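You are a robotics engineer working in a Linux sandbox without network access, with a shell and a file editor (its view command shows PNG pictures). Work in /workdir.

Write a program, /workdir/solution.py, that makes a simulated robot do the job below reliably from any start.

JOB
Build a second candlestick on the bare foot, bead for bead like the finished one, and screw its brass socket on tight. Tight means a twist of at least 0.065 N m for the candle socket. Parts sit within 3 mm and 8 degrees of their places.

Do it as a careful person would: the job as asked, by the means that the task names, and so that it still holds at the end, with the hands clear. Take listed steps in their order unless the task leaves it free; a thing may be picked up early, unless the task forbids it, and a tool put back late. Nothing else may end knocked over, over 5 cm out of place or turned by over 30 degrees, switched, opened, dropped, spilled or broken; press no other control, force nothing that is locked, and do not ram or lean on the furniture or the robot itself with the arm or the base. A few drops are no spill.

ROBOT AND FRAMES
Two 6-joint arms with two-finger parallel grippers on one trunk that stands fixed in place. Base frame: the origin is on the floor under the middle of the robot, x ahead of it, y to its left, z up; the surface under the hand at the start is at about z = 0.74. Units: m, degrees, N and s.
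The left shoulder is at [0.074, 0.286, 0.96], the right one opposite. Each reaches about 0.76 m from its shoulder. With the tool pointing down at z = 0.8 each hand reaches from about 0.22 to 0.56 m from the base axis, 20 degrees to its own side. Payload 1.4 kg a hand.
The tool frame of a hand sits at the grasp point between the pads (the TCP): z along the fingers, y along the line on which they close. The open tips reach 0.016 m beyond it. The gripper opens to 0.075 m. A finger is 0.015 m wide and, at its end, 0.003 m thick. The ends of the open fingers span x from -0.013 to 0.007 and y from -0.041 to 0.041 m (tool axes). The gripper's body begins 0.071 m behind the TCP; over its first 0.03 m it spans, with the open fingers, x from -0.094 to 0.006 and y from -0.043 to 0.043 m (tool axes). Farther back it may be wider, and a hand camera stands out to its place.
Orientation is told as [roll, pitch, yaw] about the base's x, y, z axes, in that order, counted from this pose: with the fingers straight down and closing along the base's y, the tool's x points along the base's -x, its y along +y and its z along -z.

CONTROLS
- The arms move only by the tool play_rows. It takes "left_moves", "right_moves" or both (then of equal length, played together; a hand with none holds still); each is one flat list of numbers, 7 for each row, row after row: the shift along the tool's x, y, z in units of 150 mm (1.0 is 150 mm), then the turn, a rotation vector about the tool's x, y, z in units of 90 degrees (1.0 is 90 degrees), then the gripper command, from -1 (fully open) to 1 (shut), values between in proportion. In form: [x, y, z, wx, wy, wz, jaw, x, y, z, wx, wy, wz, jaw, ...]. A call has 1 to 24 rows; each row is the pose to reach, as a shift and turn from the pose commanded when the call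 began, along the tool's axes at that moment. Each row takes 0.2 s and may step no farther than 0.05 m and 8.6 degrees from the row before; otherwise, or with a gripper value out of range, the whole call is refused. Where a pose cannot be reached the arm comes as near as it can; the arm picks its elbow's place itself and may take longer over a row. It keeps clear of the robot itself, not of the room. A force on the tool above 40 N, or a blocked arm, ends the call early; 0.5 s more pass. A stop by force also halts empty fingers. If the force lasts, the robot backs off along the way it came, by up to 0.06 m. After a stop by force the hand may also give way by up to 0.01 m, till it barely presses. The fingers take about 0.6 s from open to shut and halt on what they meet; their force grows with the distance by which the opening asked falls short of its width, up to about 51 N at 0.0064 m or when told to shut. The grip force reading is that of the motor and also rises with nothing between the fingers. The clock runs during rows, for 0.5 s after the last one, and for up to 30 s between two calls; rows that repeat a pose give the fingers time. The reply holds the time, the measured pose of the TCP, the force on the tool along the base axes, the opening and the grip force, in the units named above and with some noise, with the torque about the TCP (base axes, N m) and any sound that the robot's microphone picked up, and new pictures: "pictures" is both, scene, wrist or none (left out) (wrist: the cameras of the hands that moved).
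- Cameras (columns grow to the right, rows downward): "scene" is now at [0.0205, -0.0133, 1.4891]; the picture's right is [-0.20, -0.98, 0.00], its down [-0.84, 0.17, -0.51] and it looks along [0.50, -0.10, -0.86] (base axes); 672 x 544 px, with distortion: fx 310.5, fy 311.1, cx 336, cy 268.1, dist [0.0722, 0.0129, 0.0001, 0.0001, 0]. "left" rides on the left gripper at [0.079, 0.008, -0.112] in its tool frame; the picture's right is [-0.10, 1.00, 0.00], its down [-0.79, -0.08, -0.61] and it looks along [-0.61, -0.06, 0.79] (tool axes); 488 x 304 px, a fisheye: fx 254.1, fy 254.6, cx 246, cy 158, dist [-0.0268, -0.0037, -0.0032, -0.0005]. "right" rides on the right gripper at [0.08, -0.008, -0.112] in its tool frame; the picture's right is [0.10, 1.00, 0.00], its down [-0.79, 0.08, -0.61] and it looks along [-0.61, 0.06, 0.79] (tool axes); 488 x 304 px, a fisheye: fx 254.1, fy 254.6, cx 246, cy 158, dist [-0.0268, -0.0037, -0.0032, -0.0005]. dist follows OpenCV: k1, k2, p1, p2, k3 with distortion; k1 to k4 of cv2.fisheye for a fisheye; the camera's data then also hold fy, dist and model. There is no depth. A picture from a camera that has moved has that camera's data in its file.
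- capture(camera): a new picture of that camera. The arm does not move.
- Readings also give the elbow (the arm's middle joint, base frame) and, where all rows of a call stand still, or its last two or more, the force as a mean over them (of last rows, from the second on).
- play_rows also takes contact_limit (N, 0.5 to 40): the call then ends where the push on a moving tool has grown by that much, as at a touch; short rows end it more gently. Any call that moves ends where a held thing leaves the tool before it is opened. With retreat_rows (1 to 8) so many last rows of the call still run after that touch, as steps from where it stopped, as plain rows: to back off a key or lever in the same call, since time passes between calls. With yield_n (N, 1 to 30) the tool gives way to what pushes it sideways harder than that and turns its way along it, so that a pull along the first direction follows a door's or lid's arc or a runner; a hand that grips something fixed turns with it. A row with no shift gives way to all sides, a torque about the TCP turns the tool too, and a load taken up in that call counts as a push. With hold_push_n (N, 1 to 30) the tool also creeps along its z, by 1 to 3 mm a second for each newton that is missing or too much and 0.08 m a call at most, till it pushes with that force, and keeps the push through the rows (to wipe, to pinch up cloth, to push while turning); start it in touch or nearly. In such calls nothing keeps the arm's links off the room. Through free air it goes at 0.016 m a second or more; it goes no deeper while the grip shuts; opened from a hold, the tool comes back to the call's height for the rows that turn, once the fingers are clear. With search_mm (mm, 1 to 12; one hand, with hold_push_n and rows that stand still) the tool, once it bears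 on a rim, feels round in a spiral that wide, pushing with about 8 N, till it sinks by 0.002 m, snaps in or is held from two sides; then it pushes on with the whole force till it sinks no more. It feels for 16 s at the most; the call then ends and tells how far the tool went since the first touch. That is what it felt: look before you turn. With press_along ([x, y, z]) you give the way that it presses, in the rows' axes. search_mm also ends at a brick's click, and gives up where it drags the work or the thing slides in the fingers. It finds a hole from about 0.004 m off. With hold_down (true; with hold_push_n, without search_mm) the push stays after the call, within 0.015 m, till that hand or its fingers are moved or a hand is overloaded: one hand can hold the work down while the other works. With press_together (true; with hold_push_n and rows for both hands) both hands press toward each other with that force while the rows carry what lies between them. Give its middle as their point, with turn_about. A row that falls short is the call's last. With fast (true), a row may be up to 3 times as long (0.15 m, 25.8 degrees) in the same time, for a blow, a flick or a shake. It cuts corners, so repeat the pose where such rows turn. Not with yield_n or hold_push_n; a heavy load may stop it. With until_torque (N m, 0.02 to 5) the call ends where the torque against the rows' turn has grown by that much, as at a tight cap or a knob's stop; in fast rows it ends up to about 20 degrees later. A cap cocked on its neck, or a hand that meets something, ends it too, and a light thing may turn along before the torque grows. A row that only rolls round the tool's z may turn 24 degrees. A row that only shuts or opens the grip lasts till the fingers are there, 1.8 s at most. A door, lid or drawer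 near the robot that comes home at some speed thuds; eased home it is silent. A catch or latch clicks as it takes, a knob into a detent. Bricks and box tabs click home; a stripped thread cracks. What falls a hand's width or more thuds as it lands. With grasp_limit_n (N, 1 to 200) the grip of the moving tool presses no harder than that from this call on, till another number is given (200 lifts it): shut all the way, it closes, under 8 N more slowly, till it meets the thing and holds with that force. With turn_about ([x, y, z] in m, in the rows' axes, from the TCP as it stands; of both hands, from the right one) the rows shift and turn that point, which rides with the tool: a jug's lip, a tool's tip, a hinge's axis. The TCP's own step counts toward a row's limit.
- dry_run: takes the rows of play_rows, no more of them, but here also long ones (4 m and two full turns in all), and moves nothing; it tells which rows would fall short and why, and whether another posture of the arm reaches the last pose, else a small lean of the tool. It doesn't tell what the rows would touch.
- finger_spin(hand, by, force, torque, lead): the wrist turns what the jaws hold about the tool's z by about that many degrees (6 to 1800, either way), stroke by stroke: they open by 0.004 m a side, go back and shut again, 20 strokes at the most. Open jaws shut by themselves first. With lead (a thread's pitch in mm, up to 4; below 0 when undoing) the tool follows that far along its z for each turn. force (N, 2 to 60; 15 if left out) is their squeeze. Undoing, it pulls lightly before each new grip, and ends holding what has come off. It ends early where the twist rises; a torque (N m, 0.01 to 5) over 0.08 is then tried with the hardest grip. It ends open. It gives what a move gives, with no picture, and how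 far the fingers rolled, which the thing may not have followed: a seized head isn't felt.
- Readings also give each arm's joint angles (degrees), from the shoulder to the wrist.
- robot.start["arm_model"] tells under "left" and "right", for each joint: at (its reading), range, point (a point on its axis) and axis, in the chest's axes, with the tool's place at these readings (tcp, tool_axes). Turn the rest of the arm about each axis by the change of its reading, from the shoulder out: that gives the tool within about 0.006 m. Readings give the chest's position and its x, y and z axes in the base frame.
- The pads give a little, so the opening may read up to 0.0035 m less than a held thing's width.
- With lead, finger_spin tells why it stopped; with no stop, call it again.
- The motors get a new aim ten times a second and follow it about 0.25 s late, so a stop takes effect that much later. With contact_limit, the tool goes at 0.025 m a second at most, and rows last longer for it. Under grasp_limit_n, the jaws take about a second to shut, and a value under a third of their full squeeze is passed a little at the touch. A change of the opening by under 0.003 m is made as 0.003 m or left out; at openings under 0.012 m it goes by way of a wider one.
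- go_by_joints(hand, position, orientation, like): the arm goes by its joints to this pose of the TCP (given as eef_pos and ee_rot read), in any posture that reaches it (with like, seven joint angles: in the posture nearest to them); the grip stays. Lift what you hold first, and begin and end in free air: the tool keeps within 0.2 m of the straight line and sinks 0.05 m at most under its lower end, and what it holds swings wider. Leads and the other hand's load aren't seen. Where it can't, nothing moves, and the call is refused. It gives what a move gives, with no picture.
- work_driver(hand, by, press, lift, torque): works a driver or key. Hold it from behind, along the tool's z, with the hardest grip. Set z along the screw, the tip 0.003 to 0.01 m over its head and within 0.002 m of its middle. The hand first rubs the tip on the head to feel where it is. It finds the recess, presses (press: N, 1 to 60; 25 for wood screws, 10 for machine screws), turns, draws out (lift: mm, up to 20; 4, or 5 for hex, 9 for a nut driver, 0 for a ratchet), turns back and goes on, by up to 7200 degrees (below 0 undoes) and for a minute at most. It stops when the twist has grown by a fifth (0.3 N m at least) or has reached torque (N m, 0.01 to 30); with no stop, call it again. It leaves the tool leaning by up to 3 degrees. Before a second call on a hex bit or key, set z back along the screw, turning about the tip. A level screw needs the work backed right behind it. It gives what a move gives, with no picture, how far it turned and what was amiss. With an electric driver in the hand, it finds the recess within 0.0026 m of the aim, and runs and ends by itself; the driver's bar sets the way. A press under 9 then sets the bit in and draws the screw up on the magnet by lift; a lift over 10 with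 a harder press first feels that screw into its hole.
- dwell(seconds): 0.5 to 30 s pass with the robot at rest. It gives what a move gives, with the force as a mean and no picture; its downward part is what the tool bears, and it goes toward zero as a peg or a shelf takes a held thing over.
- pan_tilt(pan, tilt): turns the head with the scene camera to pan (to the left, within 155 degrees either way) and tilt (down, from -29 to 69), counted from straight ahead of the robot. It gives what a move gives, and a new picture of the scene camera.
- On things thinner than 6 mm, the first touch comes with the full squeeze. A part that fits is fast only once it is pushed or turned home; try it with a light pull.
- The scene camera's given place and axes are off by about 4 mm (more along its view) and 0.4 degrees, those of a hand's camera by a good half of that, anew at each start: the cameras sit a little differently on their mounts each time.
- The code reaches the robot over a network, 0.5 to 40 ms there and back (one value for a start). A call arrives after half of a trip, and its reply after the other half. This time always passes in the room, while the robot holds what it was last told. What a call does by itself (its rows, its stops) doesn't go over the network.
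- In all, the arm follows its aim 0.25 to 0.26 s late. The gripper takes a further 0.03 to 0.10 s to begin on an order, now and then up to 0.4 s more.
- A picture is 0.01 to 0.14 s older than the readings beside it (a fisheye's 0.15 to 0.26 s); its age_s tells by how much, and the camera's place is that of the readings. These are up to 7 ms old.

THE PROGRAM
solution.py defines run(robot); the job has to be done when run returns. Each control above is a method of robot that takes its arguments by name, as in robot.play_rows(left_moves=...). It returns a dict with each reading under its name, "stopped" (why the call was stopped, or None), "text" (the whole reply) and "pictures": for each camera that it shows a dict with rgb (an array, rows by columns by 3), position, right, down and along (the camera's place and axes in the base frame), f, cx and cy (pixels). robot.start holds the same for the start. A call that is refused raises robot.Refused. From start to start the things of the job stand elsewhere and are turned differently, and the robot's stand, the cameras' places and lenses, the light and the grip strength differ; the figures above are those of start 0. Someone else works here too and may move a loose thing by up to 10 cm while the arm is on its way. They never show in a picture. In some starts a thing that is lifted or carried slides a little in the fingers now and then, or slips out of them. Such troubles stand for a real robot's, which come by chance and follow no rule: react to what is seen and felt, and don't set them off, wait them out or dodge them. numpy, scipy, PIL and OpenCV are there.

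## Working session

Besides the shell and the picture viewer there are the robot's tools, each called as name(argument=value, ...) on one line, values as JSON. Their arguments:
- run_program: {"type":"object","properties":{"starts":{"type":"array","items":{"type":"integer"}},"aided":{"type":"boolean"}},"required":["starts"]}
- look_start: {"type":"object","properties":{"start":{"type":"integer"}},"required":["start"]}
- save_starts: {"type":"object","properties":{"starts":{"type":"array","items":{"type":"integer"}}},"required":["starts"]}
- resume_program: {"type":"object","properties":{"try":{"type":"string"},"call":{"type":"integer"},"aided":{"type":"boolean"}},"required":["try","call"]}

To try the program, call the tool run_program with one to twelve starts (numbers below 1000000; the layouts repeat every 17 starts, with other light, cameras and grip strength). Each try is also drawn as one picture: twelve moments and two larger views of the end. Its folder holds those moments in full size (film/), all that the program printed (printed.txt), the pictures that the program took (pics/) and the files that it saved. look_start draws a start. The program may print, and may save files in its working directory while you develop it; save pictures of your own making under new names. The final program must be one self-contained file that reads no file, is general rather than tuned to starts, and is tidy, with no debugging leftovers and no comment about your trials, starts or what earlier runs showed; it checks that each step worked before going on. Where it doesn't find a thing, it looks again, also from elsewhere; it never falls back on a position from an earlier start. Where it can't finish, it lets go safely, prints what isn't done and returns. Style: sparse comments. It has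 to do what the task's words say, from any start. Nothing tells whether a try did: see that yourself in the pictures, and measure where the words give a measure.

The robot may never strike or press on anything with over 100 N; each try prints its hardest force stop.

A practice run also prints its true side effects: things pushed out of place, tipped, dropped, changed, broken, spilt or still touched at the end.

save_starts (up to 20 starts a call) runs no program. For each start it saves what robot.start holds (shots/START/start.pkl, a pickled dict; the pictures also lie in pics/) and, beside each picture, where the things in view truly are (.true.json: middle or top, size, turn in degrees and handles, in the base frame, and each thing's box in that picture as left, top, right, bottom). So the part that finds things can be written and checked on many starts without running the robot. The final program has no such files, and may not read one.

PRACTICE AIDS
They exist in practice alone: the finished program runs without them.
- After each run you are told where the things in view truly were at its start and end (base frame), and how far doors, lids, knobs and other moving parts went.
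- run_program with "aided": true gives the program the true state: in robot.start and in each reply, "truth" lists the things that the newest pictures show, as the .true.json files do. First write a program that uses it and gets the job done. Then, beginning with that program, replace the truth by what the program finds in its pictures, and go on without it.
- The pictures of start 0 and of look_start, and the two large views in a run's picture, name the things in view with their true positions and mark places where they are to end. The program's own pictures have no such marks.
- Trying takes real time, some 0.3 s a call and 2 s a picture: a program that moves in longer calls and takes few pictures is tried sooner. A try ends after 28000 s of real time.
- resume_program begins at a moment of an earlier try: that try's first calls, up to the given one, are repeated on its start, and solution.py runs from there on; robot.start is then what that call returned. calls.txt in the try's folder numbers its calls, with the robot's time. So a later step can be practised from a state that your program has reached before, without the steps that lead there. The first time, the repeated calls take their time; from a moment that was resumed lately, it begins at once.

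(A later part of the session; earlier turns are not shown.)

```bash
cd /workdir && ls && cat final.sh && md5sum solution.py
```

```text
__pycache__
final.sh
mk.sh
pics
runs
scratch
shots
solution.py
src
start0
tools
#!/bin/sh
cd /workdir/src; cat base.py camera.py shapes.py fit.py spot.py pose.py space.py arm.py calib.py bench.py model.py grasp.py cell.py handle.py job.py | grep -vE '^\s*(note|tag)\(' > ../solution.py; cd ..; python3 -c "import runpy;runpy.run_path('solution.py')"; python3 tools/names.py; python3 tools/dead.py; md5sum solution.py
b9e2f3c79779ca5c079281404571d803  solution.py
```

run_program(starts=[1007,1000,1009,1010], aided=true)

```text
start 1007: the program ran to its end; ended at 1360 s after 574 calls; force stops 0; side effects: none; picture: runs/038_start1007/film.png
truly, at the start (base frame, m): candlestick foot middle [0.504, 0.039, 0.834], turned -90.0 degrees; blue round bead middle [0.518, -0.078, 0.764], turned 4.0 degrees; brass spacer bead middle [0.405, 0.139, 0.755], turned -90.0 degrees; red bicone bead middle [0.551, 0.125, 0.762], turned -78.0 degrees; white disc bead middle [0.353, 0.252, 0.753], turned -29.0 degrees; green barrel bead middle [0.386, -0.011, 0.764], turned 38.0 degrees; brass spacer bead middle [0.421, 0.205, 0.755], turned 85.0 degrees; orange round bead middle [0.346, 0.106, 0.751], turned 103.0 degrees; candle socket middle [0.523, -0.199, 0.769], turned -104.0 degrees; finished candlestick middle [0.517, 0.229, 0.848], turned -90.0 degrees; black barrel bead middle [0.465, 0.139, 0.764], turned -90.0 degrees; blue project board middle [0.464, 0.039, 0.745], turned -90.0 degrees; purple round bead middle [0.404, -0.173, 0.764], turned -90.0 degrees
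truly, at the end (base frame, m): candlestick foot middle [0.304, -0.254, 0.824], turned -96.0 degrees; blue round bead middle [0.304, -0.254, 0.776], turned -2.0 degrees; brass spacer bead middle [0.304, -0.253, 0.795], turned -111.0 degrees; red bicone bead middle [0.305, -0.254, 0.813], turned -174.0 degrees; white disc bead middle [0.304, -0.255, 0.831], turned -172.0 degrees; green barrel bead middle [0.303, -0.254, 0.851], turned -6.0 degrees; brass spacer bead middle [0.304, -0.254, 0.87], turned -176.0 degrees; orange round bead middle [0.304, -0.255, 0.887], turned -67.0 degrees; candle socket middle [0.304, -0.254, 0.917], turned -40.0 degrees; purple round bead middle [0.404, -0.173, 0.764], turned -90.0 degrees; finished candlestick middle [0.517, 0.229, 0.848], turned -90.0 degrees
Setback: the blue part is not where it was seen.
The candlestick is built and its socket is tight.

start 1000: the program ran to its end; ended at 1316 s after 558 calls; force stops 0; side effects: none; picture: runs/038_start1000/film.png
truly, at the start (base frame, m): candlestick foot middle [0.576, -0.045, 0.834], turned 79.0 degrees; blue round bead middle [0.277, -0.207, 0.757], turned 83.0 degrees; brass spacer bead middle [0.396, 0.109, 0.755], turned 121.0 degrees; red bicone bead middle [0.398, -0.04, 0.762], turned 155.0 degrees; white disc bead middle [0.381, -0.174, 0.756], turned 102.0 degrees; green barrel bead middle [0.475, -0.215, 0.764], turned 85.0 degrees; brass spacer bead middle [0.442, -0.152, 0.755], turned -85.0 degrees; orange round bead middle [0.577, -0.229, 0.761], turned 69.0 degrees; candle socket middle [0.508, -0.161, 0.769], turned -68.0 degrees; purple round bead middle [0.421, -0.284, 0.764], turned -88.0 degrees; blue project board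 middle [0.473, -0.07, 0.745], turned -88.0 degrees; black barrel bead middle [0.47, 0.03, 0.764], turned -88.0 degrees; finished candlestick middle [0.518, 0.122, 0.848], turned -88.0 degrees
truly, at the end (base frame, m): candlestick foot middle [0.3, 0.043, 0.824], turned 104.0 degrees; blue round bead middle [0.299, 0.042, 0.776], turned 178.0 degrees; brass spacer bead middle [0.299, 0.043, 0.795], turned -177.0 degrees; red bicone bead middle [0.299, 0.042, 0.813], turned -140.0 degrees; white disc bead middle [0.299, 0.042, 0.831], turned -171.0 degrees; green barrel bead middle [0.3, 0.043, 0.851], turned 144.0 degrees; brass spacer bead middle [0.3, 0.044, 0.87], turned -37.0 degrees; orange round bead middle [0.299, 0.042, 0.887], turned 103.0 degrees; candle socket middle [0.3, 0.043, 0.917], turned -29.0 degrees; purple round bead middle [0.421, -0.284, 0.764], turned -88.0 degrees
Setback: the left arm was stopped: stopped in row 7 (left hand): the held thing left the tool.
The candlestick is built and its socket is tight.

start 1009: the program ran to its end; ended at 1709 s after 678 calls; force stops 0; side effects: none; picture: runs/038_start1009/film.png
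truly, at the start (base frame, m): candlestick foot middle [0.561, -0.064, 0.834], turned 95.0 degrees; blue round bead middle [0.413, -0.17, 0.764], turned -142.0 degrees; brass spacer bead middle [0.574, 0.015, 0.755], turned 172.0 degrees; red bicone bead middle [0.391, -0.11, 0.752], turned 171.0 degrees; white disc bead middle [0.441, 0.171, 0.754], turned -105.0 degrees; green barrel bead middle [0.475, -0.044, 0.764], turned 128.0 degrees; brass spacer bead middle [0.424, 0.028, 0.755], turned -6.0 degrees; orange round bead middle [0.58, -0.294, 0.761], turned 178.0 degrees; candle socket middle [0.527, -0.199, 0.769], turned 27.0 degrees; finished candlestick middle [0.557, 0.109, 0.848], turned -89.0 degrees; black barrel bead middle [0.507, 0.018, 0.764], turned -89.0 degrees; purple round bead middle [0.455, -0.295, 0.764], turned -89.0 degrees; blue project board middle [0.51, -0.082, 0.745], turned -89.0 degrees
truly, at the end (base frame, m): candlestick foot middle [0.348, 0.311, 0.824], turned 158.0 degrees; blue round bead middle [0.349, 0.312, 0.776], turned -51.0 degrees; brass spacer bead middle [0.574, 0.015, 0.755], turned 172.0 degrees; red bicone bead middle [0.347, 0.311, 0.813], turned 174.0 degrees; white disc bead middle [0.347, 0.311, 0.831], turned -28.0 degrees; green barrel bead middle [0.475, -0.044, 0.764], turned 128.0 degrees; brass spacer bead middle [0.348, 0.311, 0.795], turned 11.0 degrees; orange round bead middle [0.58, -0.294, 0.761], turned 178.0 degrees; candle socket middle [0.527, -0.199, 0.769], turned 27.0 degrees; purple round bead middle [0.455, -0.295, 0.764], turned -89.0 degrees
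Setback: the blue part is not where it was seen.
Setback: the left arm was stopped: stopped in row 21 (left hand): the held thing left the tool.
Setback: the white part is not to be seen.
Setback: the white part is not to be seen.
Setback: the white part is not to be seen.
Setback: the white part is not to be seen.
Setback: the white part is not to be seen.
Setback: the white part is not to be seen.
Setback: the white part is not where it was seen.
Setback: the white part is not to be seen.
Setback: the white part is not to be seen.
Setback: the white part is not to be seen.
Setback: the white part is not to be seen.
Setback: the white part is not where it was seen.
Setback: the white part is not to be seen.
Setback: the white part is not where it was seen.
Setback: the white part is not to be seen.
Setback: the white part is not to be seen.
Setback: the white part is not to be seen.
Setback: the white part is not to be seen.
Setback: the white part is not to be seen.
Setback: the white part is not to be seen.
Not done: the socket is not tight, and still to go on are white, green, spacer, orange, socket.

start 1010: the program ran to its end; ended at 1332 s after 559 calls; force stops 0; side effects: none; picture: runs/038_start1010/film.png
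truly, at the start (base frame, m): candlestick foot middle [0.427, 0.003, 0.834], turned -169.0 degrees; blue round bead middle [0.293, -0.223, 0.754], turned 106.0 degrees; brass spacer bead middle [0.299, 0.081, 0.755], turned -31.0 degrees; red bicone bead middle [0.423, -0.219, 0.762], turned 158.0 degrees; white disc bead middle [0.298, 0.231, 0.756], turned -157.0 degrees; green barrel bead middle [0.341, 0.156, 0.764], turned -174.0 degrees; brass spacer bead middle [0.295, -0.035, 0.751], turned -122.0 degrees; orange round bead middle [0.372, -0.115, 0.761], turned 176.0 degrees; candle socket middle [0.533, -0.139, 0.76], turned 109.0 degrees; finished candlestick middle [0.448, 0.192, 0.848], turned -87.0 degrees; black barrel bead middle [0.402, 0.099, 0.764], turned -87.0 degrees; purple round bead middle [0.36, -0.216, 0.764], turned -87.0 degrees; blue project board middle [0.408, -0.001, 0.745], turned -87.0 degrees
truly, at the end (base frame, m): candlestick foot middle [0.309, -0.378, 0.824], turned 127.0 degrees; blue round bead middle [0.31, -0.378, 0.776], turned 68.0 degrees; brass spacer bead middle [0.308, -0.378, 0.795], turned -108.0 degrees; red bicone bead middle [0.309, -0.378, 0.813], turned 116.0 degrees; white disc bead middle [0.308, -0.378, 0.831], turned -154.0 degrees; green barrel bead middle [0.309, -0.378, 0.851], turned 113.0 degrees; brass spacer bead middle [0.31, -0.378, 0.87], turned 25.0 degrees; orange round bead middle [0.31, -0.378, 0.887], turned 105.0 degrees; candle socket middle [0.309, -0.378, 0.917], turned 139.0 degrees; purple round bead middle [0.36, -0.216, 0.764], turned -87.0 degrees; finished candlestick middle [0.448, 0.192, 0.848], turned -87.0 degrees
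The candlestick is built and its socket is tight.
```

```bash
cd /workdir; ls runs/038_start1009 | head; wc -l src/*.py; cat src/job.py
```

```text
calls.txt
film
film.png
log.pkl
notes.txt
pics
printed.txt
snaps.pkl
solution.py
   217 src/arm.py
    72 src/arm0.py
   159 src/base.py
   115 src/bench.py
   147 src/calib.py
    51 src/camera.py
   159 src/cell.py
    85 src/fit.py
   153 src/grasp.py
   234 src/handle.py
   243 src/job.py
    71 src/model.py
    70 src/pose.py
    63 src/rec.py
   147 src/shapes.py
   145 src/space.py
   158 src/spot.py
  2289 total


# shifts (m, along the tool's x and y) with which to try a part on the rod's tip
FEELERS = np.array([(0, 0, 0), (0, 0, 0), (2, 0, 0), (-2, 0, 0), (0, 2, 0), (0, -2, 0),
                    (3.5, 0, 0), (-3.5, 0, 0)]) / 1000
# the twist (N m) beyond that of free turning that has to be felt twice; the socket is tight from 0.065 on
FIRM_TWIST = 0.12
SCREWING_GRIP = Body('socket', [-0.003, 0, 0.013], [0, 0, -1])


class Job(Handling):
    """The steps of building the candlestick."""

    def __init__(self, robot):
        super().__init__(robot)
        self.built, self.twists = 0, [0.07]
        self.unchecked = self.tight = self.done = self.troubled = False

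    def read_model(self):
        bench = self.bench
        bench.model, views = self.examine_stand(bench.model, (20, 30))
        kinds, clearness = read_beads(bench.model, views)
        note('model', kinds, clearness)
        if clearness < 0.45:
            raise Trouble('the beads of the finished candlestick are not clear to see')
        self.wanted = kinds + ['socket']

    def foot_is_ready(self):
        return self.bench.foot.examined and self.bench.foot.tilt() < 2 and self.screwing_arms()

    def examine_foot(self):
        """Measures the foot and tells whether it stands level and where a hand can screw on it."""
        self.bench.upset = self.troubled and not self.bench.stack
        self.bench.foot, self.bench.upset = self.examine_stand(self.bench.foot, (30, 50))[0], False
        return self.foot_is_ready()

    def sight_foot(self, view):
        bench, foot = self.bench, self.bench.foot
        others = bench.things + bench.threaded() + self.loads()
        if len(sightings(foot, view, 2, others)[0]) < 12:
            return
        seen = refit(foot, view, others, 0.001)
        note('rod', (seen.p - foot.p) * 1000, seen.score, versus(seen))
        if seen.score < 0.4:
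            foot.examined = False
            raise Trouble('the foot is not where it was seen')
        foot.p = seen.p

    def sight_rod(self, arm):
        """Measures the held part and the rod in one picture; gives the way from the part's bore to the rod's tip."""
        view = arm.look()
        self.check_hold(arm, view)
        self.sight_foot(view)
        return self.bench.foot.at(TIP) - arm.carried().at(-arm.held.shape.half)

    def dip(self, arm, feeler):
        """Lines the part up over the tip and lowers it by the shoulder alone; tells whether the rod went in."""
        for _ in range(4):
            miss = self.sight_rod(arm) + feeler
            note('miss', miss * 1000, truly(arm))
            if norm(miss[:2]) < 0.001:
                break
            arm.nudge(arm.held.at(-arm.held.shape.half), miss, np.eye(3)[:2])
        above, self.bench.stack, self.unchecked = arm.q, self.wanted[:self.built + 1], True
        shoulder = (miss[2] - 0.011) / arm.kin.jacobian(above)[2, 1]
        arm.follow([above, above + [0, shoulder, 0, 0, 0, 0]], 0.003, free=False)
        miss = self.sight_rod(arm)
        note('dipped', miss * 1000, truly(arm))
        entered = miss[2] > (0.002 if arm.held.kind == 'socket' else 0.005) and norm(miss[:2]) < 0.004
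        if not entered:
            arm.follow([arm.q, above], 0.003, free=False)
        return entered

    def find_rod(self, arm, R):
        """Brings the held part's bore on to the rod's tip."""
        foot, held = self.bench.foot, arm.held
        height = next((h for h in (0.055, 0.042) if arm.kin.solve(*over_rod(foot, held, R, h))[1] > 2), 0.03)
        self.travel(arm, arm.kin.solve(*over_rod(foot, held, R, height))[0], speed=0.02)
        self.sight_rod(arm)
        try:
            for feeler in FEELERS:
                arm.glide(*over_rod(foot, arm.held, R, 0.005))
                if self.dip(arm, R @ feeler * [1, 1, 0]):
                    return
                if abs(lean_of(arm.held) - lean_of(held)) > 10:
                    break
            raise Trouble('the %s part does not go on the rod' % held.kind)
        except Trouble:
            self.leave_rod(arm, held)
            raise

    def leave_rod(self, arm, held):
        """Rises along the rod; fingers that are to hold nothing open first."""
        if not arm.held:
            arm.release(grip_width(held.kind) + 0.014)
        tops = [over_rod(self.bench.foot, held, arm.kin.pose(arm.q)[1], height) for height in (0.03, 0.018, 0.008, 0.0)]
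        arm.glide(*next((top for top in tops if arm.line(*top)), tops[-1]), speed=0.015)
        if not arm.held:
            arm.grip(JAW_SPAN)

    def thread(self, arm, R):
        depth = rod_depth(self.bench, arm.held)
        self.find_rod(arm, R)
        held = arm.held
        try:
            arm.glide(*over_rod(self.bench.foot, held, R, -depth), 0.008, free=False)
            note('lowered', truly(arm))
        finally:
            arm.forget_load()
            self.leave_rod(arm, held)

    def turn_hand(self, arm, held, first, last, height):
        """Turns the upright hand about the rod, with the socket's underside that high over the tip."""
        way = [arm.kin.solve(*over_rod(self.bench.foot, held, tool_axes(yaw), height))[0]
               for yaw in np.linspace(first, last, 2 + int(abs(last - first) / 5))]
        return arm.follow([arm.q] + way[1:], free=False)

    def stroke(self, arm, held, high, low):
        """Turns the socket clockwise under a light push, till the wrist's range ends or the twist has clearly grown."""
        arm.grip(0.0, 7, grasp_limit_n=35)
        if not 0.022 < arm.width < 0.031:
            raise Trouble('the fingers missed the socket')
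        arm.burden, yaw, beyond = -0.4, high, np.zeros(4)
        while yaw > low + 3 and not self.tight:
            before, yaw = yaw, max(yaw - (10 if beyond[-1] > FIRM_TWIST / 2 else 20), low)
            self.twists.append(self.turn_hand(arm, held, before, yaw, -0.005)[arm.side + '_torque'][2])
            beyond = self.twists[-4:] - np.median(self.twists)
            self.tight = (beyond > FIRM_TWIST).sum() >= 2
        note('stroke', np.array(self.twists[-10:]), arm.width, (self.bench.foot.at(TIP) - held.moved(*arm.kin.pose(arm.q)).at(-0.019)) * 1000, screwed())

    def screw_on(self, arm):
        """Sets the socket on the rod, if the hand holds it, and screws it down in strokes."""
        foot = self.bench.foot
        low, high = stroke_range(arm, foot)
        note('range', arm.side, low, high)
        if arm.held:
            self.find_rod(arm, tool_axes(high))
        else:
            arm.grip(0.045)
            self.travel(arm, arm.kin.solve(*over_rod(foot, SCREWING_GRIP, tool_axes(high), 0.03))[0], speed=0.02)
            self.sight_foot(arm.look())
            arm.glide(*over_rod(foot, SCREWING_GRIP, tool_axes(high), -0.004))
        self.unchecked = True
        self.twists += [np.median(self.twists)] * 3
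        try:
            for _ in range(int(3300 / (high - low))):
                self.stroke(arm, arm.held or SCREWING_GRIP, high, low)
                if self.tight:
                    return
                arm.release(0.04)
                self.turn_hand(arm, SCREWING_GRIP, low, high, -0.004)
            raise Trouble('the socket does not come tight')
        finally:
            arm.forget_load()
            self.leave_rod(arm, SCREWING_GRIP)

    def check_stack(self):
        """Looks whether the part last brought to the rod is on it, and whether a tight socket is down on the beads."""
        bench, views = self.bench, []
        for dip in (22, 32, 26):
            views.append(self.look_at(bench.foot, 0.22, dip, views))
            self.sight_foot(views[-1])
            note('shown', np.array(beads_shown(bench.foot, views[-1:], bench.stack)))
            if beads_shown(bench.foot, views[-1:], bench.stack)[-1] > 0.35:
                break
        else:
            self.built, self.unchecked, self.tight = len(bench.stack) - 1, False, False
            raise Trouble('the %s part is not on the rod' % bench.stack.pop())
        self.detours *= self.built == len(bench.stack)
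        self.built, self.unchecked = len(bench.stack), False
        if self.tight:
            gap = socket_gap(bench.foot, bench.threaded()[-1], views)
            note('gap', gap * 1000, screwed())
            self.done = self.tight = gap < 0.003
            if not self.done:
                raise Trouble('the socket is not down on the beads')

    def add_part(self, kind):
        parts = self.search(kind)
        arm = self.take(self.examine(parts[self.detours // 4 % len(parts)]))
        direct = self.can_put_on(arm, arm.held)
        if not direct:
            self.set_down(arm)
        elif kind == 'socket':
            self.screw_on(arm)
        else:
            self.thread(arm, direct[1])

    def step(self):
        """Does whatever has to come next, by what the cameras show now."""
        if self.doubt:
            return self.get_bearings()
        bench, loaded = self.bench, [arm for arm in self.arms if arm.held]
        if not loaded or loaded[0].held.kind != 'foot':
            self.survey()
        if loaded:
            self.check_hold(loaded[0], loaded[0].look())
            self.set_down(loaded[0])
        elif self.wanted is None:
            self.read_model()
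        elif not (self.foot_is_ready() or self.examine_foot()):
            self.set_down(self.take(bench.foot))
        elif self.unchecked:
            self.check_stack()
        else:
            if len(bench.stack) < len(self.wanted):
                self.add_part(self.wanted[len(bench.stack)])
            else:
                self.screw_on(min(self.screwing_arms(), key=lambda arm: arm.kin.distance(bench.foot.p)))
            if self.unchecked:
                self.check_stack()

    def attempt(self, action, *arguments):
        try:
            action(*arguments)
            self.troubled = False
        except Exception as trouble:
            note('TROUBLE', trouble, '' if isinstance(trouble, Trouble) else traceback.format_exc())
            print('Setback: %s.' % trouble)
            self.detours, self.troubled = self.detours + 1, True

    def work(self):
        for _ in range(100):
            if self.done or self.detours > 20:
                break
            self.attempt(self.step)
        for arm in self.arms:
            for _ in range(3):
                if arm.held:
                    self.attempt(self.set_down, arm)
            self.attempt(self.park, arm)
        if self.done:
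            print('The candlestick is built and its socket is tight.')
        elif self.wanted is None:
            print('Not done: the finished candlestick could not be read, so nothing was built.')
        else:
            missing = self.wanted[self.built:]
            rest = ', and still to go on are ' + ', '.join(missing) if missing else ''
            print('Not done: the socket is not tight%s.' % rest)


def run(robot):
    Job(robot).work()
```

View /workdir/runs/038_start1009/film.png

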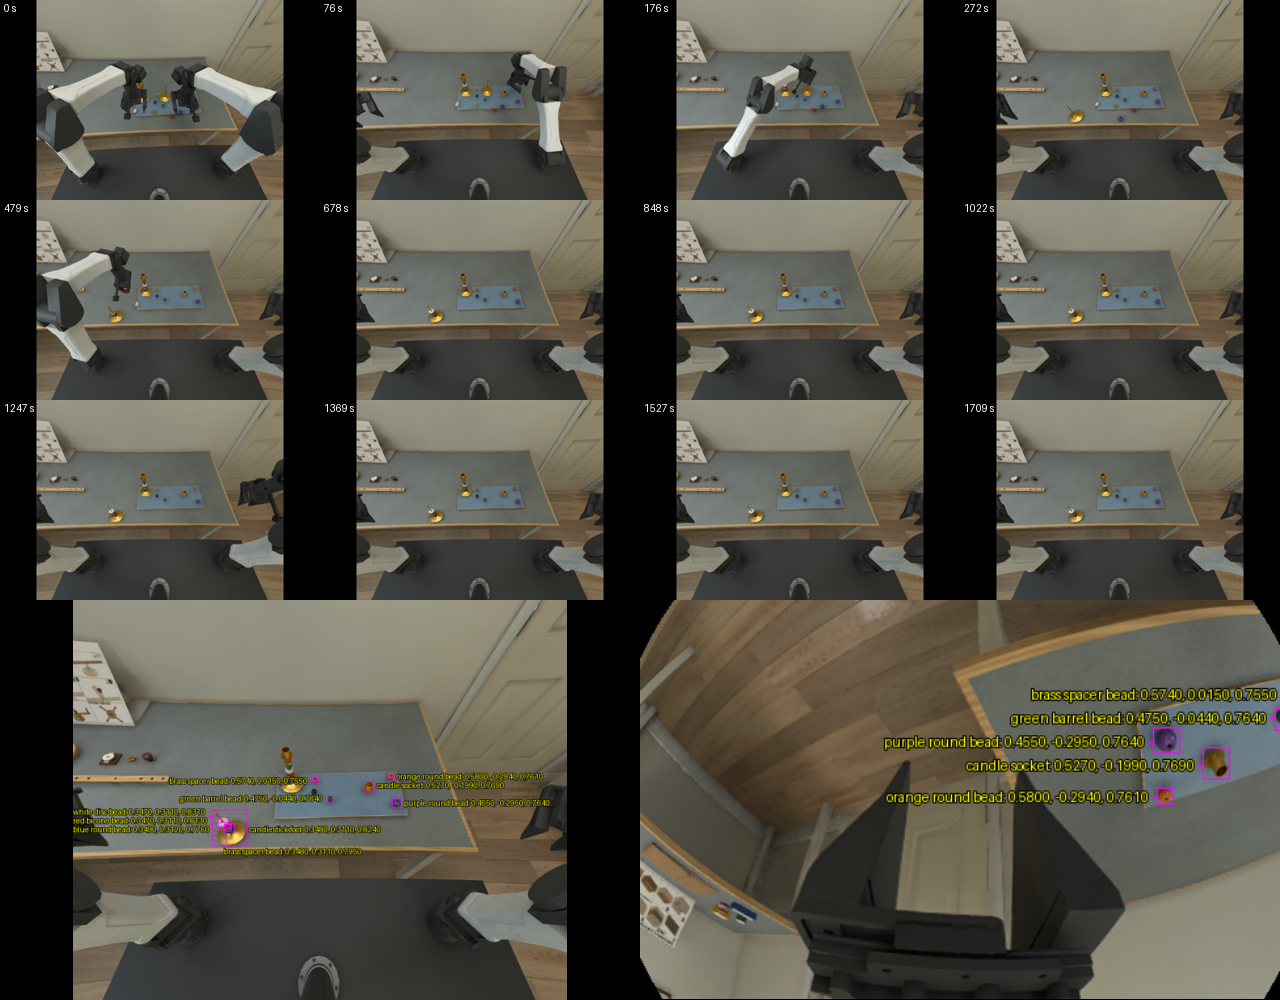

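```bash
cd /workdir && grep -n "TROUBLE" runs/038_start1009/notes.txt | head -8; n=$(grep -n "left the tool" runs/038_start1009/notes.txt | head -1 | cut -d: -f1); sed -n "$((n-32)),$((n+14))p" runs/038_start1009/notes.txt | cut -c1-260
```

```text
28:[113 279s] TROUBLE the blue part is not where it was seen 
104:[238 562s] TROUBLE the left arm was stopped: stopped in row 21 (left hand): the held thing left the tool 
113:[259 616s] TROUBLE the white part is not to be seen 
122:[281 673s] TROUBLE the white part is not to be seen 
131:[304 734s] TROUBLE the white part is not to be seen 
140:[327 791s] TROUBLE the white part is not to be seen 
149:[348 844s] TROUBLE the white part is not to be seen 
158:[370 899s] TROUBLE the white part is not to be seen 
[187 462s] homing [-1.8 -2.6 -1.4] [ 0.1 -0.  -0.4 -0.1  0.   0.2]
[190 465s] homing [ 0.6  0.4 -1.6] [ 0.1  0.  -0.4  0.7  0.1  0.2]
[191 466s] at grip [-0.546  0.47   0.142] 0.4551 vs [-3.4 -1.1  0.4] t0
[192 470s] closed 0.0291 0.03 15.2
[194 473s] held [-0.3  0.   5.6] 10.381 -0.0018 [0.49, 0.69] 0.0291 vs [-3.6 -0.5  0.7] t0
[197 482s] held [-0.3  0.   5.6] 10.381 -0.0018 [0.66, 0.66] 0.0291 vs [-4.   0.4  1.7] t8
[197 482s] rod [-0.726  0.875 -0.007] 0.9282 vs [-2.5  0.4 -0.5] t0
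[199 486s] held [-0.3  0.   5.6] 10.381 -0.0018 [0.68, 0.65] 0.0291 vs [-4.1  0.9  1.3] t7
[199 486s] rod [ 0.325  0.085 -0.028] 0.8607 vs [-2.2  0.5 -0.5] t0
[199 486s] miss [-1.1 -0.4 -5.9] true [-3.  0. -4.] t7/0
[203 490s] held [-0.3  0.   5.6] 10.381 -0.0018 [0.67, 0.65] 0.0291 vs [-4.1  1.5  1.4] t7
[203 490s] rod [ 0.252  0.65  -0.03 ] 0.9022 vs [-2.   1.1 -0.6] t0
[203 490s] miss [-1.9 -0.4 -6. ] true [-4.  0. -4.] t7/0
[207 494s] held [-0.3  0.   5.6] 10.381 -0.0018 [0.7, 0.69] 0.0291 vs [-4.1  0.6  0.7] t7
[207 494s] rod [ 0.507  0.012 -0.026] 0.8728 vs [-1.5  1.1 -0.6] t0
[207 494s] miss [-0.3 -0.5 -6.3] true [-3. -1. -5.] t7/0
[209 497s] held [-0.3  0.   5.6] 10.381 -0.0018 [0.72, 0.69] 0.0291 vs [-3.1  1.5  1.5] t11
[209 497s] rod [-0.693  0.152 -0.023] 0.9363 vs [-2.1  1.3 -0.6] t0
[209 497s] dipped [ 0.6 -0.1  9.9] true [-1.  0. 12.] t11/0
[210 501s] lowered true [ 0. -1. 78.] t2/0
[216 513s] rod [ 0.7 -1.4 -0.1] 0.9162 vs [-1.4 -0.2 -0.7] t0
[216 513s] shown [0.5   0.818 0.75 ]
[224 533s] examined white 2 [0.438 0.171 0.754] 43.0668 0.497 vs [-3.  -0.5  0.4] t41
[224 533s] grip white left 0 False 0.056 1.7347 1.7916
[227 540s] hover [ 1.   4.9 -0.4] 0.425
[228 543s] homing [-1.7  0.3  1.2] [ 0.2  0.1 -0.3 -0.1 -0.1  0.1]
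[231 547s] homing [-1.2 -0.   2.2] [ 0.5  0.1 -0.3 -0.   0.5  0.1]
[231 547s] homing [-1.2 -0.   2.2] [ 0.5  0.1 -0.3 -0.   0.5  0.1]
[231 547s] homing [-1.2 -0.   2.2] [ 0.5  0.1 -0.3 -0.   0.5  0.1]
[232 547s] at grip [ 1.1  1.2 -1.1] 0.3218 vs [-1.3  6.3 -0.2] t41
[233 551s] closed 0.0306 0.032 16.0
[235 554s] held [ 0.1 -0.1 14.8] 0.0619 -0.003 [0.15, 0.26] 0.0306 vs [-0.8  1.1  1.1] t37
[238 562s] TROUBLE the left arm was stopped: stopped in row 21 (left hand): the held thing left the tool 
[242 571s] searched [0.639 0.129 0.835] ['orange', 'socket', 'spacer', 'green', 'purple', 'black']
[244 576s] searched [0.411 0.373 0.823] ['orange', 'socket', 'spacer', 'green', 'purple', 'black']
[246 581s] searched [0.28 0.3 ] ['orange', 'socket', 'spacer', 'green', 'purple', 'black']
[248 586s] searched [0.5 0.3] ['orange', 'socket', 'spacer', 'green', 'purple', 'black']
[250 592s] searched [0.28 0.  ] ['orange', 'socket', 'spacer', 'green', 'purple', 'black']
[253 599s] searched [0.5 0. ] ['orange', 'socket', 'spacer', 'green', 'purple', 'black']
[257 612s] searched [ 0.28 -0.3 ] ['orange', 'socket', 'spacer', 'green', 'purple', 'black']
[259 616s] searched [ 0.5 -0.3] ['orange', 'socket', 'spacer', 'green', 'purple', 'black']
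[259 616s] TROUBLE the white part is not to be seen 
[264 627s] searched [0.639 0.129 0.835] ['orange', 'socket', 'spacer', 'green', 'purple', 'black']
[266 632s] searched [0.411 0.373 0.823] ['orange', 'socket', 'spacer', 'green', 'purple', 'black']
[269 640s] searched [0.28 0.3 ] ['orange', 'socket', 'spacer', 'green', 'purple', 'black']
[272 649s] searched [0.5 0.3] ['orange', 'socket', 'spacer', 'green', 'purple', 'black']
[274 654s] searched [0.28 0.  ] ['orange', 'socket', 'spacer', 'green', 'purple', 'black']
```

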